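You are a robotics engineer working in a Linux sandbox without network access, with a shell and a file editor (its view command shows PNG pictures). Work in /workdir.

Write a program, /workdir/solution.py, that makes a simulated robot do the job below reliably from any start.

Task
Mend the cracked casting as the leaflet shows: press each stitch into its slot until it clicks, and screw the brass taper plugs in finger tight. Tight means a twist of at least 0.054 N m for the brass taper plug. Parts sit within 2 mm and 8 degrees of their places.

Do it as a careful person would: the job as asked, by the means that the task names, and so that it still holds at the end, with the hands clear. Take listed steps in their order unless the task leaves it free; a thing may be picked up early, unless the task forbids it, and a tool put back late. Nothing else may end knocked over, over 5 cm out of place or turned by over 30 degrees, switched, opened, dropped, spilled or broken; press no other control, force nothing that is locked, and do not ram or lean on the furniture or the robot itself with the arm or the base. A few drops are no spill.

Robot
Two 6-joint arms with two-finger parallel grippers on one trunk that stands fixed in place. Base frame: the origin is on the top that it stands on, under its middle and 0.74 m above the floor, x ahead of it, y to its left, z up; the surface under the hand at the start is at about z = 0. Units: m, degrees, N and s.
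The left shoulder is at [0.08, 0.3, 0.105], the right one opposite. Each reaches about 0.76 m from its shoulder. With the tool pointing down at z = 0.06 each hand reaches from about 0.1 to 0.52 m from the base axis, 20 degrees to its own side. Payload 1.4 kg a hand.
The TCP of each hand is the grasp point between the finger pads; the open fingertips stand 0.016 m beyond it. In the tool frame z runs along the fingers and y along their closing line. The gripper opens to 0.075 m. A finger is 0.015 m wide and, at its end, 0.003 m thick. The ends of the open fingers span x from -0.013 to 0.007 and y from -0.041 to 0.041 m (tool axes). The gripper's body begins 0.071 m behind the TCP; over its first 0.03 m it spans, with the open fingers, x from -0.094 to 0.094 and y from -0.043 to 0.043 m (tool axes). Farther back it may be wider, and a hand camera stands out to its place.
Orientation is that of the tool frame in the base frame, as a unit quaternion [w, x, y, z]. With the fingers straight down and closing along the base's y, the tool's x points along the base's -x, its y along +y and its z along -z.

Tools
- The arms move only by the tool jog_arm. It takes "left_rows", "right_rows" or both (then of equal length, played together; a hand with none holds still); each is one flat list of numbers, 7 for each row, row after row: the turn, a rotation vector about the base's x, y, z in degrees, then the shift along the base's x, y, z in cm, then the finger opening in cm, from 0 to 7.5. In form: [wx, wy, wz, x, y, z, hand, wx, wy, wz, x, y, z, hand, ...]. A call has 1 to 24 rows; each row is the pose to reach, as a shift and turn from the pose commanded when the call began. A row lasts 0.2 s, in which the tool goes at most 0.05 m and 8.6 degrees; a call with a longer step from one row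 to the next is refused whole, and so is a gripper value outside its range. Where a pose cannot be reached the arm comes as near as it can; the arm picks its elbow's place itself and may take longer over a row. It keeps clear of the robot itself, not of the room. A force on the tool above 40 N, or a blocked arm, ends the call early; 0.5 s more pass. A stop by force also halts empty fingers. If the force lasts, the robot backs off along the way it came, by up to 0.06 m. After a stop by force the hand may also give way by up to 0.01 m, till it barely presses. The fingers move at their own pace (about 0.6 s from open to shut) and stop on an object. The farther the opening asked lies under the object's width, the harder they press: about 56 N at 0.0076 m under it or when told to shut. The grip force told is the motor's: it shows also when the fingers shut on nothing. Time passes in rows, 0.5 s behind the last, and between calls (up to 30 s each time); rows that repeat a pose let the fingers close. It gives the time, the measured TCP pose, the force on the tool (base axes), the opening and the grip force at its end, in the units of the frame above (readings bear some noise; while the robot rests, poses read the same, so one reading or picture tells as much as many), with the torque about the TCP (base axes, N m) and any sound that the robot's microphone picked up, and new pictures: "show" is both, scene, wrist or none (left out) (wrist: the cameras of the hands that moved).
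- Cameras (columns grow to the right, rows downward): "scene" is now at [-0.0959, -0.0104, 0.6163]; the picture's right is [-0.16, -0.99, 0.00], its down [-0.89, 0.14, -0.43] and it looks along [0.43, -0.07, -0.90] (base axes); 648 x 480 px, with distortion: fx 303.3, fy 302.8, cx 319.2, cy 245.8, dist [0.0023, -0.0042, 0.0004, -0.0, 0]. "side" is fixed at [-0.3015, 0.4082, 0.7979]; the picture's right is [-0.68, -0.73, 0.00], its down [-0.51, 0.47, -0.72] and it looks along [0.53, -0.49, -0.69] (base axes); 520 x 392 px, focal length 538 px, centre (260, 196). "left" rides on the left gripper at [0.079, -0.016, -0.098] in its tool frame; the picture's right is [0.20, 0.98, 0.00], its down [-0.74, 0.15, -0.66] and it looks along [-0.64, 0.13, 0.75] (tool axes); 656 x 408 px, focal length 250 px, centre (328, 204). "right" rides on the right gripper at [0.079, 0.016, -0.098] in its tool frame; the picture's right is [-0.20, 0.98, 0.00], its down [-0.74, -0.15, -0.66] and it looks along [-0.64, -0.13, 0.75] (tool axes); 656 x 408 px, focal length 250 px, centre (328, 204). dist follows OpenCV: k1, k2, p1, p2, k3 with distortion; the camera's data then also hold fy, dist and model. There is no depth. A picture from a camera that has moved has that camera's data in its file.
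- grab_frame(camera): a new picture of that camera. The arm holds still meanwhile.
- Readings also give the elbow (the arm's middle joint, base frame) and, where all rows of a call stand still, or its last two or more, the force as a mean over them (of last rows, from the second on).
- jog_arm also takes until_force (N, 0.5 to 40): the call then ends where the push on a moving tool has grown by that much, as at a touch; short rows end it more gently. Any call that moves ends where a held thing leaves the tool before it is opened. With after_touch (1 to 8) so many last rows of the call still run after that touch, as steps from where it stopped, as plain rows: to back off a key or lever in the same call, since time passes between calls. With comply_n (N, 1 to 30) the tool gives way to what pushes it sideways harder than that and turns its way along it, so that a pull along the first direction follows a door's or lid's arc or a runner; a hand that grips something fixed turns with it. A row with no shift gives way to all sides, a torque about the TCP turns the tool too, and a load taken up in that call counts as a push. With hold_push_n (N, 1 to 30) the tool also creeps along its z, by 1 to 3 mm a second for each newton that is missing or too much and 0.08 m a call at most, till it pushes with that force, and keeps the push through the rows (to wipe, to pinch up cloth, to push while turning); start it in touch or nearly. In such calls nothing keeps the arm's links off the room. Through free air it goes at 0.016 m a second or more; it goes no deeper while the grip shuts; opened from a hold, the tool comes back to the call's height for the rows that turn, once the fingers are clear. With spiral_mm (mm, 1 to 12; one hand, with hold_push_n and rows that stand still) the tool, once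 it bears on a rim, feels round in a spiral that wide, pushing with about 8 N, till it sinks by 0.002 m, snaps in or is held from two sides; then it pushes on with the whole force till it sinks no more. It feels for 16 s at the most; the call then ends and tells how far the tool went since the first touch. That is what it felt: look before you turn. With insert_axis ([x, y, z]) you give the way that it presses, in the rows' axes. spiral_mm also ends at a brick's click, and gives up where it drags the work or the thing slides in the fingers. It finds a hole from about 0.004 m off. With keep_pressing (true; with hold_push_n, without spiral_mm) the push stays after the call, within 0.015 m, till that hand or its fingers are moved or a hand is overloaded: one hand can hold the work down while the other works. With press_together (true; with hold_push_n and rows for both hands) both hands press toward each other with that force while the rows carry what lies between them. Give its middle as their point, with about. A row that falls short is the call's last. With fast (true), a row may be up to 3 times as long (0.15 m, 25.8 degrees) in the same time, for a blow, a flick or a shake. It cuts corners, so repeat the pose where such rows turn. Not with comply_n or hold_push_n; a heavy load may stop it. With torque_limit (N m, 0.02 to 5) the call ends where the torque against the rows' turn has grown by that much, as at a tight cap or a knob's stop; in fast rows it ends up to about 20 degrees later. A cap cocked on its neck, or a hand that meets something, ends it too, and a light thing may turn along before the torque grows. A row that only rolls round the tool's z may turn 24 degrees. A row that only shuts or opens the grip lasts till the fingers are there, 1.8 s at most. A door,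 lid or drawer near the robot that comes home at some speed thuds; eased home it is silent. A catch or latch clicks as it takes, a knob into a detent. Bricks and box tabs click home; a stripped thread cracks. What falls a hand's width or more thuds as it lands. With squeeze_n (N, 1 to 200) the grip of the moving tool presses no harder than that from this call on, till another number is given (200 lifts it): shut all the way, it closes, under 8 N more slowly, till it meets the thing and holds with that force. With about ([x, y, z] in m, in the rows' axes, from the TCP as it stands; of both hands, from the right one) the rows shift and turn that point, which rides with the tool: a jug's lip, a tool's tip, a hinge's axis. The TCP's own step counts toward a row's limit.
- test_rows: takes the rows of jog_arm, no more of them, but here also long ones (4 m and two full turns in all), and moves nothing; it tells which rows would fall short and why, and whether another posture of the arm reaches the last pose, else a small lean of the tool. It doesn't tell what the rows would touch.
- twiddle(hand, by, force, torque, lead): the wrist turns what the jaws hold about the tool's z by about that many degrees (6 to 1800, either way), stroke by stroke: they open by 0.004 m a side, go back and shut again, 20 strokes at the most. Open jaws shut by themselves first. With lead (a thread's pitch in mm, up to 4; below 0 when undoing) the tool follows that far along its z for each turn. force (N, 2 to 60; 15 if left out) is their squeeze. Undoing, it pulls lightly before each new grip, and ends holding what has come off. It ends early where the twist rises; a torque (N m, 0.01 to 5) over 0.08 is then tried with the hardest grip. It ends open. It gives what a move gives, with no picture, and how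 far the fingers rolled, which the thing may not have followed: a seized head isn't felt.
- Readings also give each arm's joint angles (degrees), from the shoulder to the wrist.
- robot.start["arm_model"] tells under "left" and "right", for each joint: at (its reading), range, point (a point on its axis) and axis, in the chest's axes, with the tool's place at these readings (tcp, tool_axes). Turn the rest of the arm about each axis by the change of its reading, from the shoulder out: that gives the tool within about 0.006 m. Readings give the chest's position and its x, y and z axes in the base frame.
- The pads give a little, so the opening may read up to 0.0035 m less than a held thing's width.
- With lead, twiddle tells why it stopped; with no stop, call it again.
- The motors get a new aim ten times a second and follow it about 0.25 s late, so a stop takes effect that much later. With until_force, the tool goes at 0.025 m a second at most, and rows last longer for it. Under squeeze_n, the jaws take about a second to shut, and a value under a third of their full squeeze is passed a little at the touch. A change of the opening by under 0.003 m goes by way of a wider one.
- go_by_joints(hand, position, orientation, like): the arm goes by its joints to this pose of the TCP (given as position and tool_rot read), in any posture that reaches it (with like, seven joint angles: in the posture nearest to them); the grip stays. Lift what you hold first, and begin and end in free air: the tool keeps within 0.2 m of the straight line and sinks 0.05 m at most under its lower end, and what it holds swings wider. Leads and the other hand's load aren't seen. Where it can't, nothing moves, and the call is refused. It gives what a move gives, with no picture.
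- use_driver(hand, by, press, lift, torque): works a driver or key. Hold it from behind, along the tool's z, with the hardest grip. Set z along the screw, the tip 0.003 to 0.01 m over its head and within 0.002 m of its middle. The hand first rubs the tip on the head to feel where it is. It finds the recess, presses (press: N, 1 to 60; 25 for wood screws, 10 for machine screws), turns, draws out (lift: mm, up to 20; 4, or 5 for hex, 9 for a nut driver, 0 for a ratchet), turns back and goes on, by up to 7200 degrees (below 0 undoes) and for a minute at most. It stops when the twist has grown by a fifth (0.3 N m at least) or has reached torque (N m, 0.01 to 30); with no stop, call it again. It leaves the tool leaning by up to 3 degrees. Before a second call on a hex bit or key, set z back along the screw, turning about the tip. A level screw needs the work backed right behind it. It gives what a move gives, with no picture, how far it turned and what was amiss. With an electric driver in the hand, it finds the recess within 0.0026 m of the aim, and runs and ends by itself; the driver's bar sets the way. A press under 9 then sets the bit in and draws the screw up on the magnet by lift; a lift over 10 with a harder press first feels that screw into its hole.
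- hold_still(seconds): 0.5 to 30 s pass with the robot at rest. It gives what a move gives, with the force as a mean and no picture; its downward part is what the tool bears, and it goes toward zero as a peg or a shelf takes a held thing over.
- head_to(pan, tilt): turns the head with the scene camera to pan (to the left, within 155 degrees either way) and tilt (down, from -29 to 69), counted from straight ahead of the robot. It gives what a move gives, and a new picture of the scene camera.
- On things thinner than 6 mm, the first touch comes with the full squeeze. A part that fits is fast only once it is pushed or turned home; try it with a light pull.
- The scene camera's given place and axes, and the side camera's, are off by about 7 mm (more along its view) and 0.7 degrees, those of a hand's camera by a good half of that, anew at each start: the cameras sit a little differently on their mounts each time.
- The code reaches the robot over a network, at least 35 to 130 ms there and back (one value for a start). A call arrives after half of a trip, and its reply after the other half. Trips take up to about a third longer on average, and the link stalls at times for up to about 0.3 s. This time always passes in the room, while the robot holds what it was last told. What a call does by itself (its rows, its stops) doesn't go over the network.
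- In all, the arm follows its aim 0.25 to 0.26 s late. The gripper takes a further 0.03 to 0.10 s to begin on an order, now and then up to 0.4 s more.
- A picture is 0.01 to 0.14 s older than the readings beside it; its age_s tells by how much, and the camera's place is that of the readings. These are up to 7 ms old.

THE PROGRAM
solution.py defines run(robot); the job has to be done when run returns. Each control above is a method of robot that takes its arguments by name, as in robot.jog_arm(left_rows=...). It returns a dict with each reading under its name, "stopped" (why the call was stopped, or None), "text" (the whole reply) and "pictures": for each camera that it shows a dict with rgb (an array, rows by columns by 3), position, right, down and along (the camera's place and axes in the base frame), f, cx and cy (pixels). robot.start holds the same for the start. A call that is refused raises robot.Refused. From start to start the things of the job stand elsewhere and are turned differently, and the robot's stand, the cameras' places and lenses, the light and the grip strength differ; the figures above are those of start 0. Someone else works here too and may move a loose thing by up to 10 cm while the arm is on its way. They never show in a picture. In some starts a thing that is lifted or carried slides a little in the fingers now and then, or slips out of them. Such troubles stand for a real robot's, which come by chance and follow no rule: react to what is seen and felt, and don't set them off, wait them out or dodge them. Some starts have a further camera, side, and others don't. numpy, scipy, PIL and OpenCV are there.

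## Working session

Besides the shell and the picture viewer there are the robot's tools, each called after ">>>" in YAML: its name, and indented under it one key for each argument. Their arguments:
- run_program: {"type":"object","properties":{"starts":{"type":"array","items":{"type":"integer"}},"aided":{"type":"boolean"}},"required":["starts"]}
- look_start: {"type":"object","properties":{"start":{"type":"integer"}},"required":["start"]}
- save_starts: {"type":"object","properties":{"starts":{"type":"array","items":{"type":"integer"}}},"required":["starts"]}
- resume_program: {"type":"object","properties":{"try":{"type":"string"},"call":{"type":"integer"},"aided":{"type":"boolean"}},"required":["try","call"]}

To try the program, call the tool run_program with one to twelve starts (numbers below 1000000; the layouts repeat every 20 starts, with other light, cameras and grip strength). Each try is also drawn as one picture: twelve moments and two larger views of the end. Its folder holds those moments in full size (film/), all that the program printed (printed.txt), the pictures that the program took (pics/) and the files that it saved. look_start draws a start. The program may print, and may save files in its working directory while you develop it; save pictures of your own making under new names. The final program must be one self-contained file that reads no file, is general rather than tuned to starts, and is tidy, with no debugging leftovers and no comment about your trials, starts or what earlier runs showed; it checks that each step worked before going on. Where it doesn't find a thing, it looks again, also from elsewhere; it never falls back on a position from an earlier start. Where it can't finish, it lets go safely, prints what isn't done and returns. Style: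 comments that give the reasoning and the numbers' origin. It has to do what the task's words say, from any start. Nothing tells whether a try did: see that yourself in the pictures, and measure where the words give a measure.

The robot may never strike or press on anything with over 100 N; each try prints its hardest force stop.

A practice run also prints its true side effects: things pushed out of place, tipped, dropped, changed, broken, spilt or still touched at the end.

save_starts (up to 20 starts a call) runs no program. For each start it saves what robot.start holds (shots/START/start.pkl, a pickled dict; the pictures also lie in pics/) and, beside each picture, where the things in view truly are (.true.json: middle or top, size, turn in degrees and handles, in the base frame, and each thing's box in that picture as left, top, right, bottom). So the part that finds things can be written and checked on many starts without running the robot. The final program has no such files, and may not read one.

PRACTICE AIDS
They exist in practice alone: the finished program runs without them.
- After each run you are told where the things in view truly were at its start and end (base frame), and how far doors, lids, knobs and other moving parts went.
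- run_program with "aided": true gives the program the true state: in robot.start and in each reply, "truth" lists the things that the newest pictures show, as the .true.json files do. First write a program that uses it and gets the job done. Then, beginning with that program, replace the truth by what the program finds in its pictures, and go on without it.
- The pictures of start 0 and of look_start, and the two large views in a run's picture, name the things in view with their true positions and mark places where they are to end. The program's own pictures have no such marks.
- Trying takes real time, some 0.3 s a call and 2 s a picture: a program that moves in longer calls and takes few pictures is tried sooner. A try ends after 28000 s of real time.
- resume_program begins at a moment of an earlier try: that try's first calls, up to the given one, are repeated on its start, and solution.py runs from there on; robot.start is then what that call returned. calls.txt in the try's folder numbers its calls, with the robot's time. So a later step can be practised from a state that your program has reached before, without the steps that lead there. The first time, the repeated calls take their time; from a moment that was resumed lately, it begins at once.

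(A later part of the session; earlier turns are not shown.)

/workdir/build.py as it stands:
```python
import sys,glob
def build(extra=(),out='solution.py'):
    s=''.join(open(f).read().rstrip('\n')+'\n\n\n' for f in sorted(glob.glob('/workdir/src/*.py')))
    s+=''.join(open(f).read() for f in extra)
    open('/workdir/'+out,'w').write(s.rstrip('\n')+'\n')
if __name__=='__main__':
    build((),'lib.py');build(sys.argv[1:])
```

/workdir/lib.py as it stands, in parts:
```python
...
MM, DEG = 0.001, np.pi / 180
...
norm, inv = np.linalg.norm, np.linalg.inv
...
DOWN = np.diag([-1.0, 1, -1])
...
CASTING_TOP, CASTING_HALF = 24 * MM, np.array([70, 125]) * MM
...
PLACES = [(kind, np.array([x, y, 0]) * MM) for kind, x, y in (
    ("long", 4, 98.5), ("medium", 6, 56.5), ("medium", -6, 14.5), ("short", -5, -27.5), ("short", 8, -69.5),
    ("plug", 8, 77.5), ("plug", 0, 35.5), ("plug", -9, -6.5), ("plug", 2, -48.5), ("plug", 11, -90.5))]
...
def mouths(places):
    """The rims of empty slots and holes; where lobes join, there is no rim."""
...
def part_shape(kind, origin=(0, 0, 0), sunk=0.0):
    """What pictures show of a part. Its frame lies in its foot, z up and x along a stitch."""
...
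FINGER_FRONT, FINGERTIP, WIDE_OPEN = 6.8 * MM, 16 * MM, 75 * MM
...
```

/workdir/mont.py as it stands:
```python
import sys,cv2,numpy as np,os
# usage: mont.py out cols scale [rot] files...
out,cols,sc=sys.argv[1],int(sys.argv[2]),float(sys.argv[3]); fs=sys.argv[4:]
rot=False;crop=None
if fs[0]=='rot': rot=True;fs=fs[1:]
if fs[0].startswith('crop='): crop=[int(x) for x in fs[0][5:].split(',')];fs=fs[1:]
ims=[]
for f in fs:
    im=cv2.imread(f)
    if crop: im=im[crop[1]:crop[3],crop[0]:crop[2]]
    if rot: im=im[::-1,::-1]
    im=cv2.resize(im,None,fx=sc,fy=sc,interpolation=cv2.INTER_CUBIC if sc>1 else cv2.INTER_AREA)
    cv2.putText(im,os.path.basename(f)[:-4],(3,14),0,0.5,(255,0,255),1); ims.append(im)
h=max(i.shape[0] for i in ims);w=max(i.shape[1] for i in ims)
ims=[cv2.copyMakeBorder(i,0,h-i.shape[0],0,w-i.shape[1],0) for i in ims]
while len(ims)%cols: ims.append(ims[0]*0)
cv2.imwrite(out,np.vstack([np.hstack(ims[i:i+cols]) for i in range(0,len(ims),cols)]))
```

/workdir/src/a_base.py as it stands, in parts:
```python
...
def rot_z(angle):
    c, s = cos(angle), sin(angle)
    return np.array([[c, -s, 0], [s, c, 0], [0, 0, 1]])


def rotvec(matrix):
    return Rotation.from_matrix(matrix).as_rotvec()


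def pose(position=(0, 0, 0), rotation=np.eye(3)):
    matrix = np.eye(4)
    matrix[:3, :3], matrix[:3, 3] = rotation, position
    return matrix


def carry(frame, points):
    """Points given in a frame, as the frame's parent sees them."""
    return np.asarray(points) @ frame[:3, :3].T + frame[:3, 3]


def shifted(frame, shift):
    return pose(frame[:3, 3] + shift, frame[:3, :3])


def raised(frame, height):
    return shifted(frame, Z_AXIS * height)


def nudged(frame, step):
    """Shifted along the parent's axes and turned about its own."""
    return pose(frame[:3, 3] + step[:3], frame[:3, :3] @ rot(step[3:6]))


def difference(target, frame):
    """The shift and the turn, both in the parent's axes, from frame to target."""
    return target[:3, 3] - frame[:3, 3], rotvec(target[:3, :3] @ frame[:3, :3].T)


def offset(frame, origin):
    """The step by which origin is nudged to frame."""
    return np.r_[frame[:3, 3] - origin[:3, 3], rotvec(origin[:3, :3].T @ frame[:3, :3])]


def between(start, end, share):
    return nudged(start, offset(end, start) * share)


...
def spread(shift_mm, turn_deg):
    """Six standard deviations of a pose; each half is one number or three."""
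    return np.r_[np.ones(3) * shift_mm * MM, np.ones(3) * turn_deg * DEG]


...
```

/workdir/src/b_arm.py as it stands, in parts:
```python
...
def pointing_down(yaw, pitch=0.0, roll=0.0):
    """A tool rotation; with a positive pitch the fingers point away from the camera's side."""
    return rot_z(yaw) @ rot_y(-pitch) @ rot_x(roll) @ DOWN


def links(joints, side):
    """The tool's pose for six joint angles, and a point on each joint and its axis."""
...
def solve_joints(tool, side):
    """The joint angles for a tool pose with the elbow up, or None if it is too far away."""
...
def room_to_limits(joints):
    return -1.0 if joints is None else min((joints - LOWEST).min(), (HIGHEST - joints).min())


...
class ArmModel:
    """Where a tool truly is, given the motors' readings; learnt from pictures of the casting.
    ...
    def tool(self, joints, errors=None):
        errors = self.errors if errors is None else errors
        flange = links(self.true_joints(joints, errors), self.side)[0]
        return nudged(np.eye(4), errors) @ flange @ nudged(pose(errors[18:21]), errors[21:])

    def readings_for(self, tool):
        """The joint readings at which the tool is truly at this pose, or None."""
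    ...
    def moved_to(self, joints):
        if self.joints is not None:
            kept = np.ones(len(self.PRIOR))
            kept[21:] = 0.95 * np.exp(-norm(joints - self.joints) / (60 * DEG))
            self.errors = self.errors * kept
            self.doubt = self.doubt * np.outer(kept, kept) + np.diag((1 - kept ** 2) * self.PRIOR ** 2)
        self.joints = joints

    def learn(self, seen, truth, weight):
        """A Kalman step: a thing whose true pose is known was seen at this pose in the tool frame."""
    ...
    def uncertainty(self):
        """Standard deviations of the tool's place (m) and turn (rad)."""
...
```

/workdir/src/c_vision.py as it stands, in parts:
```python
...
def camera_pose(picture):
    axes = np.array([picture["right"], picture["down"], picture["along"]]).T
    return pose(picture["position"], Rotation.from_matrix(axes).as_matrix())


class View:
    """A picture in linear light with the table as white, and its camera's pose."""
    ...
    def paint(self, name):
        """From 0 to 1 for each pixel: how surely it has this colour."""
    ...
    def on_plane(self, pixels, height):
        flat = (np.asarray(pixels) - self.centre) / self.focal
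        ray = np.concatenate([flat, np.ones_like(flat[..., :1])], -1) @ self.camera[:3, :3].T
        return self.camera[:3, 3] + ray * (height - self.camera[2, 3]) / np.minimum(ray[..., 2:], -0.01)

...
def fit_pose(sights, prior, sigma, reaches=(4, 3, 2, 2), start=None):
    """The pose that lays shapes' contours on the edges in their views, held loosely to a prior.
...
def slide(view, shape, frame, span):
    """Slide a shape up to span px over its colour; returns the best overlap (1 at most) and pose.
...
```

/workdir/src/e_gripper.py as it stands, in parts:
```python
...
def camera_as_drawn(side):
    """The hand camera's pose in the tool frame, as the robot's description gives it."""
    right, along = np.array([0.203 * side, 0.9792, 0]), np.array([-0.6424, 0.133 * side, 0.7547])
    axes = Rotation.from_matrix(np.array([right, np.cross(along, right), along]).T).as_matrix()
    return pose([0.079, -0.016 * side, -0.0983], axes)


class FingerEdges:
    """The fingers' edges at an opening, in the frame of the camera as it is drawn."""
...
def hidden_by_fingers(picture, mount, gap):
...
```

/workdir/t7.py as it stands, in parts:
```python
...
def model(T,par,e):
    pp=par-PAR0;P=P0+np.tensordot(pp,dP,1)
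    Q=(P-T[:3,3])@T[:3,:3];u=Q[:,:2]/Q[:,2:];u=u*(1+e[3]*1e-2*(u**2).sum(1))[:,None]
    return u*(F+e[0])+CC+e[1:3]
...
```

```bash
cd /workdir; cat > src/f_hand.py <<'E'
# ---------------------------------------------------------------- moving a hand

# How far a joint's aim must lead it before friction lets it go.
STICTION = np.array([0.15, 0.2, 0.25, 0.5, 0.5, 0.6]) * DEG


class Trouble(Exception):
    """A step did not work out; the hand is still where the step left it."""


class Hand:
    """One arm. Its poses are true ones; only `aim` and `read` are in the motors' terms."""

    def __init__(self, robot, name):
        self.robot, self.name, self.side = robot, name, 1 if name == "left" else -1
        self.model, self.mount = ArmModel(self.side), camera_as_drawn(self.side)
        self.take(robot.start)
        self.aim, self.opening = self.read, WIDE_OPEN

    def take(self, reply):
        self.reply = reply
        w, x, y, z = reply[self.name + "_tool_rot"]
        self.read = pose(reply[self.name + "_position"], Rotation.from_quat([x, y, z, w]).as_matrix())
        self.gap, self.force = reply[self.name + "_finger_gap"], np.array(reply[self.name + "_force"])
        self.joints = solve_joints(self.read, self.side)
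        self.model.moved_to(self.joints)
        return reply

    def where(self):
        return self.model.tool(self.joints)

    def reaches(self, tool, margin=2 * DEG):
        return room_to_limits(self.model.readings_for(tool)) > margin

    def rows(self, aims):
        steps = [difference(aim, self.aim) for aim in aims]
        return [float(v) for shift, turn in steps for v in np.r_[turn / DEG, shift * 100, self.opening * 100]]

    def jog(self, aims, **options):
        """Play these aims, 24 to a call. After a stop the robot aims at where it then is."""
        show = options.pop("show", "none")
        for first in range(0, len(aims), 24):
            chunk, last = aims[first:first + 24], first + 24 >= len(aims)
            reply = self.take(self.robot.jog_arm(**{self.name + "_rows": self.rows(chunk)},
                                                 show=show if last else "none", **options))
            if reply["stopped"] or any("out of reach" in key for key in reply):
                self.aim = self.read
                return False
            self.aim = chunk[-1]
        return True

    def aim_for(self, tool):
        joints = self.model.readings_for(tool)
        if room_to_limits(joints) < 0:
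            raise Trouble("out of reach")
        return links(joints, self.side)[0]

    def aims_to(self, aim, step):
        shift, turn = difference(aim, self.aim)
        count = int(max(norm(shift) / step, norm(turn) / (7 * DEG))) + 1
        return [between(self.aim, aim, k / count) for k in range(1, count + 1)]

    def line(self, tool, step=15 * MM, **options):
        return self.jog(self.aims_to(self.aim_for(tool), step), **options)

    def grip(self, opening, **options):
        self.opening = opening
        return self.jog([self.aim], **options)

    def picture(self):
        """The arm creeps for some tenths of a second, and pictures lag: so wait two rows."""
        self.jog([self.aim] * 2, show="wrist")
        return self.reply["pictures"][self.name]

    def look(self):
        picture = self.picture()
        return View(picture, self.where() @ self.mount, hidden_by_fingers(picture, self.mount, self.gap))

    def find_own_camera(self):
        """Learn how the camera sits on the hand, from the fingers at two openings."""
        camera, sights = self.where() @ camera_as_drawn(self.side), []
        for opening in (20 * MM, 60 * MM):
            self.grip(opening)
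            sights.append((View(self.picture(), camera), FingerEdges(self.side, self.gap)))
        fit = fit_pose(sights, camera, spread(3, 0.4), (24, 16, 10, 6, 4, 3))
        self.mount = camera_as_drawn(self.side) @ inv(fit.frame) @ camera
        return fit.matched > 0.5 * fit.in_sight


E
cat > x_common.py <<'E'
# ---- dev
import pickle,os,time
np.set_printoptions(precision=2,suppress=True,linewidth=170)
LOG=[]
def vec(T): return np.r_[T[:3,3]/MM,rotvec(T[:3,:3]@DOWN)/DEG]
def jmove(h,T,**kw):
    q0=solve_joints(h.aim,h.side);q1=h.model.readings_for(T);assert room_to_limits(q1)>0,q1
    for n in range(1,200):
        Ts=[links(q0+(q1-q0)*i/n,h.side)[0] for i in range(n+1)]
        if all(norm(difference(a,b)[0])<0.035 and norm(difference(a,b)[1])<8*DEG for a,b in zip(Ts,Ts[1:])): break
    for i in range(1,n): Ts[i][2,3]=max(Ts[i][2,3],min(Ts[0][2,3],Ts[-1][2,3]))
    return h.jog(Ts[1:],**kw)
def find_casting_coarse(view,casting,places,span,yaws=(-6,-3,0,3,6),heights=(-20,-10,0,10,20),sig=spread(30,5)):
    shape=mouths(places)
    tries=sorted((slide(view,shape,nudged(casting,np.r_[0,0,z*MM,0,0,a*DEG]),span) for a in yaws for z in heights),key=lambda t:-t[0])
    fits=[fit_pose([(view,shape)],casting,sig,(8,6,4,3,2,2),start=f) for _,f in tries[:4]]
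    return max(fits,key=lambda f:f.matched)
def scene_casting(robot):
    p=robot.head_to(pan=-15,tilt=58)['pictures']['scene'];v=View(p,camera_pose(p))
    P=v.on_plane(np.argwhere(v.paint('green')>0.5)[:,::-1],CASTING_TOP)
    P=P[(P[:,0]>0.1)&(P[:,0]<0.41)&(P[:,1]>-0.5)&(P[:,1]<0.1)]
    c=(np.percentile(P,2,0)+np.percentile(P,98,0))/2
    f=find_casting_coarse(v,pose(c),PLACES,12,heights=(0,),sig=spread((20,20,0.1),(0.1,0.1,5)))
    print('scene',c/MM,vec(f.frame@pose([0,0,0],DOWN)),f.matched,f.in_sight)
    return f.frame
def see_casting(h,casting,places,v=None):
    v=v or h.look();sp,tu=h.model.uncertainty()
    if sp>3*MM or tu>1*DEG: f=find_casting_coarse(v,casting,places,60)
    else: f=fit_pose([(v,mouths(places))],casting,spread(10,3),(8,5,3,2,2))
    T0=h.where()
    if f.matched>25 and f.matched>0.5*f.in_sight:
        h.model.learn(inv(T0)@f.frame,casting,f.weight);v.camera=h.where()@h.mount
    print('cast',f.matched,f.in_sight,'unc %.1f %.2f'%(sp/MM,tu/DEG),offset(h.where(),T0)/spread(1,1))
    return v
def calibrate(h,casting):
    for x,y,z,yaw,pitch,roll in ((0.03,0,0.11,0,0,0),(0.02,0.06,0.09,40,-10,8),(-0.02,0.07,0.1,90,10,0),(0.02,-0.05,0.09,-50,0,-8),(-0.04,-0.04,0.08,-100,15,0),(0.03,-0.06,0.07,0,10,0)):
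        T=pose(carry(casting,[x,y,z-CASTING_TOP]),pointing_down(yaw*DEG,pitch*DEG,roll*DEG))
        if h.reaches(T,4*DEG): jmove(h,T);see_casting(h,casting,PLACES)
def dump(name,*o):
    for x in o:
        if isinstance(x,Hand): x._r=x.robot;x.robot=None
    d=[{k:v for k,v in x.__dict__.items() if k not in('_r','model','reply')}|{'m':x.model.__dict__} if isinstance(x,Hand) else x for x in o]
    pickle.dump(d,open(name,'wb'))
    for x in o:
        if isinstance(x,Hand): x.robot=x._r
def load(name,robot):
    out=[]
    for d in pickle.load(open(name,'rb')):
        if isinstance(d,dict) and 'm' in d:
            h=Hand(robot,d['name']);h.model.__dict__.update(d.pop('m'));h.__dict__.update(d);h.robot=robot;d=h
        out.append(d)
    return out
E
cat > e2.py <<'E'
def run(robot):
    h=Hand(robot,'right')
    jmove(h,pose([0.12,-0.55,0.13],pointing_down(-75*DEG)))
    casting=scene_casting(robot)
    print(h.find_own_camera())
    calibrate(h,casting)
    dump('state.pkl',h,casting)
    rng=np.random.default_rng(1)
    T0=pose(carry(casting,[0,0,0.05]),pointing_down(0));jmove(h,T0)
    A=lambda q:links(q,h.side)[0]
    for mode in ('plain','ff','ff3','dither','dither+ff'):
        E=[]
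        for k in range(8):
            T=nudged(T0,rng.normal(size=6)*spread(2,1));qd=h.model.readings_for(T)
            if mode=='plain': h.jog([A(qd)]*4)
            if 'dither' in mode:
                h.jog([A(qd+STICTION*a) for a in (3,3,-2.5,-2.5,2,2,-1.6,-1.6,1.3,1.3,-1,-1,0.7,0.7,0,0)])
            if 'ff' in mode:
                for i in range(3 if mode=='ff3' else 1):
                    e=qd-h.joints;h.jog([A(qd+STICTION*np.tanh(e/(0.15*DEG)))]*4)
            d=difference(A(qd),h.read);E.append(np.r_[d[0]/MM,(qd-h.joints)/DEG])
        print(mode,np.mean(E,0),np.std(E,0))
    for k in range(6):
        h.jog([h.aim]*3);print(vec(h.read))
E
python3 build.py x_common.py e2.py
```

```text
(no output)
```

>>> run_program:
  starts: [7,3]
  aided: true

```text
start 7: the program ran to its end; ended at 160 s after 85 calls; force stops 0; side effects: none; picture: runs/004_start7/film.png
truly, at the start (base frame, m): long stitch middle [0.315, 0.21, 0.009], turned -148.0 degrees; brass taper plug middle [0.393, -0.2, 0.018], turned 12.0 degrees; medium stitch middle [0.212, 0.119, 0.009], turned -39.0 degrees; brass taper plug middle [0.256, -0.526, 0.018], turned -21.0 degrees; medium stitch middle [0.186, -0.134, 0.009], turned -125.0 degrees; brass taper plug middle [0.375, -0.505, 0.018], turned -72.0 degrees; short stitch middle [0.403, -0.112, 0.009], turned -66.0 degrees; brass taper plug middle [0.384, -0.264, 0.018], turned 28.0 degrees; short stitch middle [0.182, -0.033, 0.009], turned 179.0 degrees; brass taper plug middle [0.327, -0.462, 0.018], turned -138.0 degrees; yellow plug middle [0.335, 0.337, 0.006], turned 179.0 degrees; black plug middle [0.303, 0.281, 0.006], turned 179.0 degrees; drilled block middle [0.302, -0.388, 0.011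], turned -114.0 degrees; blue plug middle [0.271, 0.337, 0.006], turned 179.0 degrees; winding tester middle [0.46, 0.455, 0.055], turned -90.0 degrees; brown plug middle [0.239, 0.281, 0.006], turned 179.0 degrees
truly, at the end (base frame, m): long stitch middle [0.315, 0.21, 0.009], turned -148.0 degrees; brass taper plug middle [0.393, -0.2, 0.018], turned 12.0 degrees; medium stitch middle [0.212, 0.119, 0.009], turned -39.0 degrees; brass taper plug middle [0.256, -0.526, 0.018], turned -21.0 degrees; medium stitch middle [0.186, -0.134, 0.009], turned -125.0 degrees; brass taper plug middle [0.375, -0.505, 0.018], turned -72.0 degrees; short stitch middle [0.403, -0.112, 0.009], turned -66.0 degrees; brass taper plug middle [0.384, -0.264, 0.018], turned 28.0 degrees; short stitch middle [0.182, -0.033, 0.009], turned 179.0 degrees; brass taper plug middle [0.327, -0.462, 0.018], turned -138.0 degrees; yellow plug middle [0.335, 0.337, 0.006], turned 179.0 degrees; black plug middle [0.303, 0.281, 0.006], turned 179.0 degrees; blue plug middle [0.271, 0.337, 0.006], turned 179.0 degrees; winding tester middle [0.46, 0.455, 0.055], turned -90.0 degrees; brown plug middle [0.239, 0.281, 0.006], turned 179.0 degrees; drilled block middle [0.302, -0.388, 0.011], turned -114.0 degrees
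scene [ 278.9  -195.93   24.  ] [ 284.9  -189.19   23.99    0.02   -0.      0.4 ] 228 228
True
cast 219 222 unc 17.7 3.20 [-5.89 -3.54  0.62 -1.45 -3.31  0.56]
cast 148 150 unc 3.2 0.55 [-2.87 -2.45 -1.13 -0.34  0.25  0.17]
cast 108 108 unc 1.8 0.51 [ 1.24 -0.07 -0.1  -0.24 -0.24 -0.14]
cast 191 193 unc 1.6 0.45 [-1.28 -1.46  0.27 -0.01 -0.18  0.19]
plain [-0.14 -0.17  0.21 -0.08  0.05 -0.08  0.14 -0.12 -0.08] [0.79 0.97 0.27 0.11 0.29 0.27 0.36 0.45 0.44]
ff [-0.03  0.14  0.06  0.   -0.05  0.04 -0.05 -0.07 -0.1 ] [0.26 0.57 0.33 0.16 0.14 0.14 0.14 0.14 0.17]
ff3 [-0.07  0.   -0.11  0.02 -0.    0.03 -0.02  0.02 -0.01] [0.57 0.53 0.49 0.13 0.11 0.2  0.11 0.1  0.06]
dither [ 0.39  0.35  0.51 -0.   -0.02 -0.12  0.02 -0.08 -0.07] [0.55 0.38 0.34 0.06 0.12 0.15 0.12 0.08 0.05]
dither+ff [ 0.4  -0.07 -0.03 -0.07  0.06 -0.06 -0.02 -0.06 -0.08] [0.32 0.45 0.4  0.14 0.11 0.15 0.1  0.11 0.08]
[ 290.1  -185.5    71.4    -2.29    2.52    1.83]
[ 290.1  -185.5    71.4    -2.29    2.52    1.83]
[ 290.1  -185.5    71.5    -2.29    2.52    1.83]
[ 290.1  -185.5    71.5    -2.29    2.52    1.83]
[ 290.1  -185.5    71.6    -2.29    2.52    1.83]
[ 290.1  -185.4    71.6    -2.29    2.52    1.83]

start 3: the program ran to its end; ended at 160 s after 87 calls; force stops 0; side effects: none; picture: runs/004_start3/film.png
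truly, at the start (base frame, m): long stitch middle [0.326, 0.274, 0.009], turned -130.0 degrees; brass taper plug middle [0.35, -0.195, 0.018], turned 178.0 degrees; medium stitch middle [0.139, 0.202, 0.009], turned 31.0 degrees; brass taper plug middle [0.124, -0.336, 0.018], turned 40.0 degrees; medium stitch middle [0.127, 0.114, 0.009], turned 8.0 degrees; brass taper plug middle [0.129, -0.123, 0.018], turned 42.0 degrees; short stitch middle [0.192, 0.064, 0.009], turned -86.0 degrees; brass taper plug middle [0.129, -0.011, 0.018], turned 56.0 degrees; short stitch middle [0.349, 0.181, 0.009], turned 80.0 degrees; brass taper plug middle [0.337, -0.319, 0.018], turned -68.0 degrees; drilled block middle [0.24, -0.32, 0.011], turned -90.0 degrees; black plug middle [0.253, 0.381, 0.006], turned 179.0 degrees; leaflet middle [0.529, -0.14, 0.133], turned -96.0 degrees; yellow plug middle [0.285, 0.437, 0.006], turned 179.0 degrees; grooved block middle [0.24, 0.18, 0.01], turned -90.0 degrees; brown plug middle [0.189, 0.381, 0.006], turned 179.0 degrees
truly, at the end (base frame, m): long stitch middle [0.326, 0.274, 0.009], turned -130.0 degrees; brass taper plug middle [0.35, -0.195, 0.018], turned 178.0 degrees; medium stitch middle [0.139, 0.202, 0.009], turned 31.0 degrees; brass taper plug middle [0.124, -0.336, 0.018], turned 40.0 degrees; medium stitch middle [0.127, 0.114, 0.009], turned 8.0 degrees; brass taper plug middle [0.129, -0.123, 0.018], turned 42.0 degrees; short stitch middle [0.192, 0.064, 0.009], turned -86.0 degrees; brass taper plug middle [0.129, -0.011, 0.018], turned 56.0 degrees; short stitch middle [0.349, 0.181, 0.009], turned 80.0 degrees; brass taper plug middle [0.337, -0.319, 0.018], turned -68.0 degrees; black plug middle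 [0.253, 0.381, 0.006], turned 179.0 degrees; yellow plug middle [0.285, 0.437, 0.006], turned 179.0 degrees; grooved block middle [0.24, 0.18, 0.01], turned -90.0 degrees; drilled block middle [0.24, -0.32, 0.011], turned -90.0 degrees; brown plug middle [0.189, 0.381, 0.006], turned 179.0 degrees; blue plug middle [0.221, 0.437, 0.006], turned 179.0 degrees
scene [244.14 -91.17  24.  ] [249.55 -82.72  24.03  -0.    -0.01   0.35] 158 228
True
cast 215 216 unc 16.2 2.80 [ 9.52 -1.5   0.04  0.1   0.08  3.74]
cast 226 226 unc 2.6 0.58 [ 1.14 -0.07 -1.34  0.11 -0.04  0.44]
cast 150 150 unc 2.4 0.50 [-3.56 -4.38 -2.43 -0.86  0.54 -0.13]
cast 112 112 unc 1.7 0.47 [ 0.67  0.9   0.74 -0.23  0.02 -0.18]
cast 202 204 unc 1.3 0.44 [ 0.72 -0.06  0.1  -0.19 -0.19  0.14]
plain [ 0.31  0.7  -0.34  0.1   0.38 -0.35  0.21  0.1   0.17] [0.63 1.23 0.8  0.14 0.24 0.15 0.25 0.44 0.32]
ff [ 0.24  0.75  0.05  0.09  0.27 -0.32  0.18  0.05  0.07] [0.82 0.52 0.63 0.14 0.16 0.2  0.1  0.15 0.19]
ff3 [-0.3   0.31  0.21  0.1   0.03 -0.08  0.09  0.03  0.01] [0.55 0.75 0.3  0.12 0.1  0.16 0.06 0.05 0.07]
dither [-0.12  0.59  0.07  0.07  0.11 -0.13  0.07 -0.03  0.1 ] [0.68 0.63 0.39 0.09 0.13 0.19 0.21 0.06 0.11]
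dither+ff [ 0.06  0.39  0.03  0.05  0.12 -0.15  0.09  0.02  0.07] [0.38 0.57 0.53 0.09 0.1  0.19 0.12 0.07 0.08]
[240.5  -81.1   71.    -0.69  -0.8    4.93]
[240.6  -81.1   71.    -0.69  -0.8    4.93]
[240.6  -81.1   71.1   -0.69  -0.8    4.93]
[240.6  -81.1   71.1   -0.69  -0.8    4.93]
[240.6  -81.1   71.1   -0.69  -0.8    4.93]
[240.6  -81.1   71.1   -0.69  -0.8    4.93]
```

```bash
cd /workdir; head -c 2500 runs/004_start7/calls.txt | cut -c1-150; ls runs/004_start7 runs/004_start7/pics
```

```text
1 2.6 s jog_arm
2 3.7 s head_to
3 5.0 s jog_arm
4 6.0 s jog_arm
5 7.0 s jog_arm
6 8.0 s jog_arm
7 11.4 s jog_arm
8 12.4 s jog_arm
9 15.6 s jog_arm
10 16.6 s jog_arm
11 21.2 s jog_arm
12 22.2 s jog_arm
13 24.2 s jog_arm
14 25.2 s jog_arm
15 26.2 s jog_arm
16 27.6 s jog_arm
17 29.0 s jog_arm
18 30.3 s jog_arm
19 31.7 s jog_arm
20 33.1 s jog_arm
21 34.5 s jog_arm
22 35.8 s jog_arm
23 37.2 s jog_arm
24 38.6 s jog_arm
25 40.0 s jog_arm
26 41.4 s jog_arm
27 42.7 s jog_arm
28 44.1 s jog_arm
29 45.5 s jog_arm
30 46.9 s jog_arm
31 48.2 s jog_arm
32 49.6 s jog_arm
33 51.0 s jog_arm
34 52.4 s jog_arm
35 53.9 s jog_arm
36 55.2 s jog_arm
37 56.6 s jog_arm
38 58.0 s jog_arm
39 59.4 s jog_arm
40 60.8 s jog_arm
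41 62.1 s jog_arm
42 63.5 s jog_arm
43 64.9 s jog_arm
44 66.3 s jog_arm
45 67.7 s jog_arm
46 69.0 s jog_arm
47 70.4 s jog_arm
48 71.8 s jog_arm
49 73.2 s jog_arm
50 74.5 s jog_arm
51 75.9 s jog_arm
52 77.3 s jog_arm
53 78.7 s jog_arm
54 80.1 s jog_arm
55 81.5 s jog_arm
56 85.4 s jog_arm
57 89.2 s jog_arm
58 93.0 s jog_arm
59 96.8 s jog_arm
60 100.5 s jog_arm
61 104.4 s jog_arm
62 108.2 s jog_arm
63 112.0 s jog_arm
64 115.8 s jog_arm
65 117.1 s jog_arm
66 120.9 s jog_arm
67 122.3 s jog_arm
68 126.1 s jog_arm
69 127.4 s jog_arm
70 131.2 s jog_arm
71 132.6 s jog_arm
72 136.5 s jog_arm
73 137.8 s jog_arm
74 141.6 s jog_arm
75 143.0 s jog_arm
76 146.8 s jog_arm
77 148.2 s jog_arm
78 151.9 s jog_arm
79 153.3 s jog_arm
80 154.5 s jog_arm
81 155.7 s jog_arm
82 156.8 s jog_arm
83 158.0 s jog_arm
84 159.2 s jog_arm
85 160.4 s jog_arm
runs/004_start7:
calls.txt
film
film.png
pics
printed.txt
solution.py
state.pkl

runs/004_start7/pics:
000_left.json
000_left.png
000_right.json
000_right.png
000_scene.json
000_scene.png
000_side.json
000_side.png
002_scene.json
002_scene.png
004_right.json
004_right.png
006_right.json
006_right.png
009_right.json
009_right.png
011_right.json
011_right.png
014_right.json
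014_right.png
017_right.json
017_right.png
```

```bash
cd /workdir; cat >> x_common.py <<'E'
FF=np.array([0.07,0.1,0.12,0.5,0.5,0.6])*DEG
def settle(h,T,n=2,tol=0.4*MM):
    A=lambda q:links(q,h.side)[0]
    if norm(difference(T,h.where())[0])>3*MM or norm(difference(T,h.where())[1])>3*DEG: h.line(T)
    for i in range(n):
        qd=h.model.readings_for(T);e=qd-h.joints
        h.jog([A(qd+FF*np.tanh(e/(0.15*DEG)))]*3)
        if norm(difference(T,h.where())[0])<tol: break
def tell(h,tag=''):
    r=h.reply;print(tag,'at',vec(h.where()),'aim-read',difference(h.aim,h.read)[0]/MM,'F',h.force,'M',r[h.name+'_moment'],'gap %.1f'%(h.gap/MM),r[h.name+'_gripper_force'],r['stopped'],{k:v for k,v in r.items() if k not in KEYS})
def tr(h,name):
    return [(t['centre'],t['yaw'],t['tilt'],t['foot_top_z']) for t in h.reply['truth'] if name in t['name']]
KEYS=[a+b for a in('left','right') for b in ('_position','_tool_rot','_force','_moment','_finger_gap','_gripper_force','_joint angles','_elbow'," joints allow a turn about the tool's z of")]+['stopped','text','time_s','chest position','chest axes','head pan, tilt','truth','pictures']
def pv(T): return np.r_[T[:3,3]/MM,rotvec(T[:3,:3])/DEG]
E
cat > e3.py <<'E'
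def run(robot):
    h,casting=load('/workdir/runs/004_start7/state.pkl',robot)
    off=casting[:3,3]-[0.29,-0.18,0.024]
    P=pose(np.array([0.186,-0.134,0])+off,rot_z(-35*DEG));shape=part_shape('medium')
    G=pose([4.75*MM,0,0.009+FINGERTIP],DOWN)
    h.opening=0.03
    jmove(h,raised(P@G,0.06))
    for z in (0.04,0.014):
        settle(h,raised(P@G,z));v=h.look()
        s,f=slide(v,shape,P,15);f=fit_pose([(v,shape)],P,spread((10,10,2),(0.5,0.5,10)),start=f)
        print(s,f.matched,f.in_sight,pv(f.frame));P=f.frame
    settle(h,P@G);tell(h,'at grasp');h.look()
    h.grip(0.0);tell(h,'grip');h.look()
    held=inv(h.where())@P
    h.line(raised(h.where(),0.06));v=h.look();tell(h,'lift');print(tr(h,'medium'))
    f=fit_pose([(v,shape)],h.where()@held,spread((2,0.5,2),(1,3,1)));print(f.matched,f.in_sight,pv(held),pv(inv(h.where())@f.frame))
    held=inv(h.where())@f.frame
    S=casting@pose(PLACES[2][1])
    jmove(h,raised(S,0.03)@inv(held))
    for z in (0.012,0.004,0.003):
        settle(h,raised(S,z)@inv(held));v=see_casting(h,casting,PLACES);print('err',offset(h.where()@held,S)/spread(1,1),tr(h,'medium'))
    dump('state.pkl',h,casting,held)
    for k in range(5):
        h.jog([shifted(h.aim,[0,0,-d*MM]) for d in (1,2,3,3)]);tell(h,'down');h.look();print('err',offset(h.where()@held,S)/spread(1,1),tr(h,'medium'))
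E
python3 build.py x_common.py e3.py
```

```text
(no output)
```

>>> resume_program:
  try: "runs/004_start7"
  call: 17
  aided: true

```text
start 7: the program ran to its end; ended at 75 s after 40 calls; force stops 0; side effects: none; picture: runs/005_start7/film.png
truly, at the start (base frame, m): long stitch middle [0.315, 0.21, 0.009], turned -148.0 degrees; brass taper plug middle [0.393, -0.2, 0.018], turned 12.0 degrees; medium stitch middle [0.212, 0.119, 0.009], turned -39.0 degrees; brass taper plug middle [0.256, -0.526, 0.018], turned -21.0 degrees; medium stitch middle [0.186, -0.134, 0.009], turned -125.0 degrees; brass taper plug middle [0.375, -0.505, 0.018], turned -72.0 degrees; short stitch middle [0.403, -0.112, 0.009], turned -66.0 degrees; brass taper plug middle [0.384, -0.264, 0.018], turned 28.0 degrees; short stitch middle [0.182, -0.033, 0.009], turned 179.0 degrees; brass taper plug middle [0.327, -0.462, 0.018], turned -138.0 degrees; yellow plug middle [0.335, 0.337, 0.006], turned 179.0 degrees; black plug middle [0.303, 0.281, 0.006], turned 179.0 degrees; drilled block middle [0.302, -0.388, 0.011], turned -114.0 degrees; blue plug middle [0.271, 0.337, 0.006], turned 179.0 degrees; winding tester middle [0.46, 0.455, 0.055], turned -90.0 degrees; brown plug middle [0.239, 0.281, 0.006], turned 179.0 degrees
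truly, at the end (base frame, m): long stitch middle [0.315, 0.21, 0.009], turned -148.0 degrees; brass taper plug middle [0.393, -0.2, 0.018], turned 12.0 degrees; medium stitch middle [0.212, 0.119, 0.009], turned -39.0 degrees; brass taper plug middle [0.256, -0.526, 0.018], turned -21.0 degrees; medium stitch middle [0.186, -0.134, 0.009], turned -125.0 degrees; brass taper plug middle [0.375, -0.505, 0.018], turned -72.0 degrees; short stitch middle [0.403, -0.112, 0.009], turned -66.0 degrees; brass taper plug middle [0.384, -0.264, 0.018], turned 28.0 degrees; short stitch middle [0.182, -0.033, 0.009], turned 179.0 degrees; brass taper plug middle [0.327, -0.462, 0.018], turned -138.0 degrees; yellow plug middle [0.335, 0.337, 0.006], turned 179.0 degrees; black plug middle [0.303, 0.281, 0.006], turned 179.0 degrees; blue plug middle [0.271, 0.337, 0.006], turned 179.0 degrees; winding tester middle [0.46, 0.455, 0.055], turned -90.0 degrees; grooved block middle [0.29, 0.08, 0.01], turned -90.0 degrees; brown plug middle [0.239, 0.281, 0.006], turned 179.0 degrees
  5.16  19.82 -36.07] aim-read [ 27.42 -58.27  -5.27] F [ 3.   1.7 -0.1] M [0.0, -0.05, 0.02] gap 0.0 39.4 None {'left_mean force': [0.09, 0.05, -0.16], 'right_mean force': [2.28, 1.8, 0.57]}
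[([0.212, 0.119, 0.009], -39.0, 0, [0.0, 0.017]), ([0.186, -0.134, 0.009], -125.0, 0, [0.0, 0.017])]
0 0 [-61.16 -28.8   21.75  -0.48 169.77  -1.31] [-61.16 -28.8   21.75  -0.48 169.77  -1.31]
cast 101 101 unc 2.1 0.52 [-0.47 -1.04  0.07  0.24 -0.13 -0.02]
err [-38.52  57.09   9.23  -0.93   9.86  -0.22] [([0.212, 0.119, 0.009], -39.0, 0, [0.0, 0.017]), ([0.186, -0.134, 0.009], -125.0, 0, [0.0, 0.017])]
cast 97 97 unc 1.2 0.37 [ 0.27 -0.71 -0.12  0.07 -0.03 -0.01]
err [-37.62  57.98   1.11  -1.09  10.07  -0.19] [([0.212, 0.119, 0.009], -39.0, 0, [0.0, 0.017]), ([0.186, -0.134, 0.009], -125.0, 0, [0.0, 0.017])]
cast 96 99 unc 1.0 0.34 [ 0.21 -0.16 -0.22 -0.04 -0.04  0.1 ]
err [-37.32  58.16  -0.41  -1.05  10.04  -0.19] [([0.212, 0.119, 0.009], -39.0, 0, [0.0, 0.017]), ([0.186, -0.134, 0.009], -125.0, 0, [0.0, 0.017])]
down at [191.82 -86.78  63.02  -1.71  20.16   0.53] aim-read [ 30.65 -59.81  -9.52] F [-0.6 -0.2  0.8] M [-0.04, 0.06, -0.03] gap 0.0 39.2 None {}
err [-36.66  58.75  -1.77  -0.82   9.94  -0.2 ] [([0.212, 0.119, 0.009], -39.0, 0, [0.0, 0.017]), ([0.186, -0.134, 0.009], -125.0, 0, [0.0, 0.017])]
down at [191.65 -87.02  59.21  -1.82  20.16   0.41] aim-read [ 30.85 -59.51  -8.72] F [-0.6 -0.3  1.7] M [-0.02, 0.02, -0.03] gap 0.0 39.7 None {}
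err [-36.88  58.34  -5.41  -0.94   9.95  -0.3 ] [([0.212, 0.119, 0.009], -39.0, 0, [0.0, 0.017]), ([0.186, -0.134, 0.009], -125.0, 0, [0.0, 0.017])]
down at [191.34 -86.45  56.23  -1.81  20.17   0.53] aim-read [ 31.15 -60.01  -8.72] F [-0.2 -0.7  1.2] M [-0.02, 0.03, -0.03] gap 0.0 39.5 None {}
err [-37.14  59.03  -8.52  -0.92   9.96  -0.19] [([0.212, 0.119, 0.009], -39.0, 0, [0.0, 0.017]), ([0.186, -0.134, 0.009], -125.0, 0, [0.0, 0.017])]
down at [191.67 -86.4   52.85  -1.81  20.18   0.42] aim-read [ 30.85 -60.01  -8.32] F [ 0.  -0.7  1.4] M [-0.02, 0.03, -0.04] gap 0.0 39.4 None {}
err [-36.81  59.08 -11.91  -0.92   9.96  -0.18] [([0.212, 0.119, 0.009], -39.0, 0, [0.0, 0.017]), ([0.186, -0.134, 0.009], -125.0, 0, [0.0, 0.017])]
down at [191.59 -86.87  50.96  -1.7   20.18   0.54] aim-read [ 30.95 -59.51  -9.42] F [-0.9 -0.1  0.9] M [-0.06, 0.05, -0.01] gap 0.0 39.4 None {}
err [-36.9   58.67 -13.75  -0.8    9.96  -0.19] [([0.212, 0.119, 0.009], -39.0, 0, [0.0, 0.017]), ([0.186, -0.134, 0.009], -125.0, 0, [0.0, 0.017])]
```

```bash
cd /workdir; head -c 1500 runs/005_start7/printed.txt; cat runs/005_start7/calls.txt | head -30; cat runs/004_start7/pics/017_right.json; cat runs/004_start7/pics/014_right.json
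```

```text
0.29110074043273926 10 19 [ 188.3  -146.27   -0.02    0.01    0.04  -37.16]
0.009363280609250069 0 8 [ 183.3  -137.8    -0.02    0.01    0.04  -37.16]
at grasp at [155.7  -80.65  31.75   2.47  10.18 -36.74] aim-read [ 31.56 -59.79  -7.12] F [1.8 1.  0.6] M [-0.02, 0.05, 0.0] gap 30.1 0.1 None {'left_mean force': [0.05, 0.28, -0.03], 'right_mean force': [0.19, 0.06, 0.61]}
grip at [155.29 -80.73  31.62   2.36  10.17 -36.59] aim-read [ 31.96 -59.69  -7.02] F [1.2 0.8 0.7] M [-0.03, 0.01, -0.03] gap 0.0 39.2 None {'left_mean force': [-0.27, -0.17, -0.1], 'right_mean force': [1.13, 0.41, 0.69]}
lift at [126.54 -22.36  98.12   5.16  19.82 -36.07] aim-read [ 27.42 -58.27  -5.27] F [ 3.   1.7 -0.1] M [0.0, -0.05, 0.02] gap 0.0 39.4 None {'left_mean force': [0.09, 0.05, -0.16], 'right_mean force': [2.28, 1.8, 0.57]}
[([0.212, 0.119, 0.009], -39.0, 0, [0.0, 0.017]), ([0.186, -0.134, 0.009], -125.0, 0, [0.0, 0.017])]
0 0 [-61.16 -28.8   21.75  -0.48 169.77  -1.31] [-61.16 -28.8   21.75  -0.48 169.77  -1.31]
cast 101 101 unc 2.1 0.52 [-0.47 -1.04  0.07  0.24 -0.13 -0.02]
err [-38.52  57.09   9.23  -0.93   9.86  -0.22] [([0.212, 0.119, 0.009], -39.0, 0, [0.0, 0.017]), ([0.186, -0.134, 0.009], -125.0, 0, [0.0, 0.017])]
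cast 97 97 unc 1.2 0.37 [ 0.27 -0.71 -0.12  0.07 -0.03 -0.01]
err [-37.62  57.98   1.11  -1.09  10.07  -0.19] [([0.212, 0.119, 0.009], -39.0, 0, [0.0, 0.017]), ([0.186, -0.134, 0.009], -125.0, 0, [0.0, 0.017])]
cast 96 99 unc 1.0 0.34 [ 0.21 -0.16 -0.22 -0.04 -0.04  0.1 ]
e1 2.6 s jog_arm
2 3.7 s head_to
3 5.0 s jog_arm
4 6.0 s jog_arm
5 7.0 s jog_arm
6 8.0 s jog_arm
7 11.4 s jog_arm
8 12.4 s jog_arm
9 15.6 s jog_arm
10 16.6 s jog_arm
11 21.2 s jog_arm
12 22.2 s jog_arm
13 24.2 s jog_arm
14 25.2 s jog_arm
15 26.2 s jog_arm
16 27.6 s jog_arm
17 29.0 s jog_arm
18 30.7 s jog_arm
19 31.7 s jog_arm
20 32.9 s jog_arm
21 34.1 s jog_arm
22 35.1 s jog_arm
23 36.1 s jog_arm
24 37.3 s jog_arm
25 38.4 s jog_arm
26 39.4 s jog_arm
27 40.4 s jog_arm
28 41.6 s jog_arm
29 42.8 s jog_arm
30 43.7 s jog_arm
{"position": [0.2289, -0.2264, 0.1573], "right": [0.2065, 0.9784, -0.0046], "down": [0.6624, -0.1364, 0.7366], "along": [0.7201, -0.1552, -0.6763], "f": 249.6, "cx": 328.0, "cy": 204.0, "age_s": 0.038}{"position": [0.2853, -0.1537, 0.188], "right": [0.8544, 0.487, -0.1817], "down": [0.476, -0.5927, 0.6497], "along": [0.2087, -0.6415, -0.7381], "f": 249.6, "cx": 328.0, "cy": 204.0, "age_s": 0.045}
```

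>>> resume_program:
  try: "runs/004_start7"
  call: 14
  aided: true

```text
start 7: the program ran to its end; ended at 70 s after 39 calls; force stops 0; side effects: st stitch2 is still touched; picture: runs/006_start7/film.png
truly, at the start (base frame, m): long stitch middle [0.315, 0.21, 0.009], turned -148.0 degrees; brass taper plug middle [0.393, -0.2, 0.018], turned 12.0 degrees; medium stitch middle [0.212, 0.119, 0.009], turned -39.0 degrees; brass taper plug middle [0.256, -0.526, 0.018], turned -21.0 degrees; medium stitch middle [0.186, -0.134, 0.009], turned -125.0 degrees; brass taper plug middle [0.375, -0.505, 0.018], turned -72.0 degrees; short stitch middle [0.403, -0.112, 0.009], turned -66.0 degrees; brass taper plug middle [0.384, -0.264, 0.018], turned 28.0 degrees; short stitch middle [0.182, -0.033, 0.009], turned 179.0 degrees; brass taper plug middle [0.327, -0.462, 0.018], turned -138.0 degrees; yellow plug middle [0.335, 0.337, 0.006], turned 179.0 degrees; black plug middle [0.303, 0.281, 0.006], turned 179.0 degrees; drilled block middle [0.302, -0.388, 0.011], turned -114.0 degrees; blue plug middle [0.271, 0.337, 0.006], turned 179.0 degrees; winding tester middle [0.46, 0.455, 0.055], turned -90.0 degrees; brown plug middle [0.239, 0.281, 0.006], turned 179.0 degrees
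truly, at the end (base frame, m): long stitch middle [0.315, 0.21, 0.009], turned -148.0 degrees; brass taper plug middle [0.393, -0.2, 0.018], turned 12.0 degrees; medium stitch middle [0.212, 0.119, 0.009], turned -39.0 degrees; brass taper plug middle [0.256, -0.526, 0.018], turned -21.0 degrees; medium stitch middle [0.28, -0.166, 0.033], turned -90.0 degrees; brass taper plug middle [0.375, -0.505, 0.018], turned -72.0 degrees; short stitch middle [0.403, -0.112, 0.009], turned -66.0 degrees; brass taper plug middle [0.384, -0.264, 0.018], turned 28.0 degrees; short stitch middle [0.182, -0.033, 0.009], turned 179.0 degrees; brass taper plug middle [0.327, -0.462, 0.018], turned -138.0 degrees; yellow plug middle [0.335, 0.337, 0.006], turned 179.0 degrees; black plug middle [0.303, 0.281, 0.006], turned 179.0 degrees; blue plug middle [0.271, 0.337, 0.006], turned 179.0 degrees; winding tester middle [0.46, 0.455, 0.055], turned -90.0 degrees; brown plug middle [0.239, 0.281, 0.006], turned 179.0 degrees; drilled block middle [0.302, -0.388, 0.011], turned -114.0 degrees
186.11 -143.25   80.03    0.14   -0.08  -34.55] aim-read [-0.23  0.03  2.33] F [ 0.3 -1.5 -1.9] M [0.02, -0.03, 0.0] gap 8.8 51.9 None {'left_mean force': [-0.19, 0.0, -0.14], 'right_mean force': [0.33, -0.34, -2.6]}
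[([0.212, 0.119, 0.009], -39.0, 0, [0.0, 0.017]), ([0.187, -0.133, 0.066], -125.0, 0, [0.057, 0.074])]
27 29 [  4.31  -0.65  24.94  -0.14 179.87  -0.05] [  4.68  -1.22  24.53  -0.92 179.92  -0.69]
cast 205 220 unc 1.4 0.43 [ 0.01 -1.15 -0.18  0.07 -0.08  0.08]
err [-0.34 -1.01 11.5  -0.11  0.09 -0.04] [([0.212, 0.119, 0.009], -39.0, 0, [0.0, 0.017]), ([0.282, -0.166, 0.046], -90.0, 1, [0.037, 0.055])]
cast 194 214 unc 0.6 0.26 [-0.47 -0.28  0.02 -0.02  0.08 -0.06]
err [-0.44 -0.2   4.09 -0.07  0.06  0.14] [([0.212, 0.119, 0.009], -39.0, 0, [0.0, 0.017]), ([0.282, -0.166, 0.039], -89.0, 1, [0.03, 0.048])]
cast 196 214 unc 0.5 0.23 [ 0.51  0.01 -0.16 -0.03 -0.08  0.02]
err [ 0.82  0.59  2.09  0.07 -0.24  0.01] [([0.212, 0.119, 0.009], -39.0, 0, [0.0, 0.017]), ([0.283, -0.165, 0.037], -90.0, 0, [0.028, 0.045])]
down at [ 283.43 -173.66   49.35   -0.58    0.06    0.99] aim-read [-0.52 -0.56 -0.17] F [-2.3 -1.3 -0.5] M [0.05, 0.03, 0.01] gap 8.8 51.8 None {}
err [-0.06 -0.45  0.86 -0.16 -0.01  0.  ] [([0.212, 0.119, 0.009], -39.0, 0, [0.0, 0.017]), ([0.282, -0.166, 0.036], -90.0, 1, [0.027, 0.045])]
down at [ 282.63 -173.79   48.11   -0.7     0.28    1.1 ] aim-read [ 0.28 -0.36 -1.97] F [-0.8 -1.3  0.5] M [-0.02, 0.04, 0.01] gap 8.8 52.4 None {}
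err [-0.85 -0.64 -0.46 -0.27  0.22  0.12] [([0.212, 0.119, 0.009], -39.0, 0, [0.0, 0.017]), ([0.281, -0.166, 0.034], -90.0, 1, [0.025, 0.043])]
down at [ 282.23 -174.14   46.22   -0.7     0.29    1.1 ] aim-read [ 0.68  0.04 -3.07] F [2.1 0.4 5.3] M [-0.02, -0.09, -0.02] gap 8.8 51.6 None {}
err [-1.35 -1.   -2.35 -0.28  0.22  0.12] [([0.212, 0.119, 0.009], -39.0, 0, [0.0, 0.017]), ([0.281, -0.166, 0.033], -90.0, 1, [0.024, 0.042])]
down at [ 281.72 -174.08   45.66   -0.69    0.18    0.99] aim-read [ 1.18  0.04 -5.47] F [ 3.7  1.4 14.5] M [0.01, -0.32, 0.04] gap 8.8 52.6 None {}
err [-1.82 -0.93 -2.83 -0.27  0.12  0.  ] [([0.212, 0.119, 0.009], -39.0, 0, [0.0, 0.017]), ([0.281, -0.166, 0.033], -90.0, 1, [0.024, 0.041])]
down at [ 281.22 -174.34   44.56   -0.7     0.19    0.99] aim-read [ 1.68  0.34 -7.37] F [ 2.4  0.3 21.5] M [-0.03, -0.49, 0.02] gap 8.8 51.6 None {}
err [-2.32 -1.2  -3.92 -0.27  0.12  0.01] [([0.212, 0.119, 0.009], -39.0, 0, [0.0, 0.017]), ([0.28, -0.166, 0.033], -90.0, 1, [0.024, 0.041])]
```

```bash
cd /workdir; head -c 1000 runs/006_start7/printed.txt; ls runs/006_start7/pics/*right.png runs/006_start7/film; python3 mont.py v/a.png 3 1.6 crop=190,0,480,300 $(ls runs/006_start7/pics/*right.png | tail -13 | sed -n '2p;4p;5p;8p;10p;13p')
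```

```text
0.8327311873435974 49 60 [ 180.57 -141.35   -1.52    0.02    0.05  -34.52]
0.8416916728019714 57 60 [ 181.92 -141.3    -2.61    0.03   -0.11  -34.64]
at grasp at [ 185.95 -143.45   22.32    0.04    0.02  -34.67] aim-read [-0.31 -0.72 -0.14] F [ 0.2  0.6 -0.2] M [-0.04, 0.03, -0.03] gap 30.1 0.0 None {'left_mean force': [-0.17, 0.01, 0.12], 'right_mean force': [0.2, 0.34, 0.35]}
grip at [ 185.84 -143.24   22.32    0.04    0.02  -34.55] aim-read [-0.21 -0.92 -0.14] F [-1.3 -1.   0.3] M [-0.02, 0.03, 0.0] gap 9.0 52.1 None {'left_mean force': [0.08, -0.07, -0.25], 'right_mean force': [-0.75, -0.77, 0.32]}
lift at [ 186.11 -143.25   80.03    0.14   -0.08  -34.55] aim-read [-0.23  0.03  2.33] F [ 0.3 -1.5 -1.9] M [0.02, -0.03, 0.0] gap 8.8 51.9 None {'left_mean force': [-0.19, 0.0, -0.14], 'right_mean force': [0.33, -0.34, -2.6]}
[([0.212, 0.119, 0.009], -39.0, 0, [0.0, 0.017]), ([0.187, -0.133, 0.066], -125.0, 0, [0.057, 0.074])]
27 29 [  4.31  -0.65  24.94  -0.14 179.87  -0.05] [  4.68  -runs/006_start7/pics/019_right.png
runs/006_start7/pics/025_right.png
runs/006_start7/pics/030_right.png
runs/006_start7/pics/035_right.png
runs/006_start7/pics/037_right.png
runs/006_start7/pics/039_right.png
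runs/006_start7/pics/046_right.png
runs/006_start7/pics/050_right.png
runs/006_start7/pics/054_right.png
runs/006_start7/pics/056_right.png
runs/006_start7/pics/059_right.png
runs/006_start7/pics/061_right.png
runs/006_start7/pics/064_right.png
runs/006_start7/pics/066_right.png

runs/006_start7/film:
00_0s.png
01_6s.png
02_11s.png
03_22s.png
04_28s.png
05_33s.png
06_39s.png
07_44s.png
08_49s.png
09_60s.png
10_66s.png
11_70s.png
```

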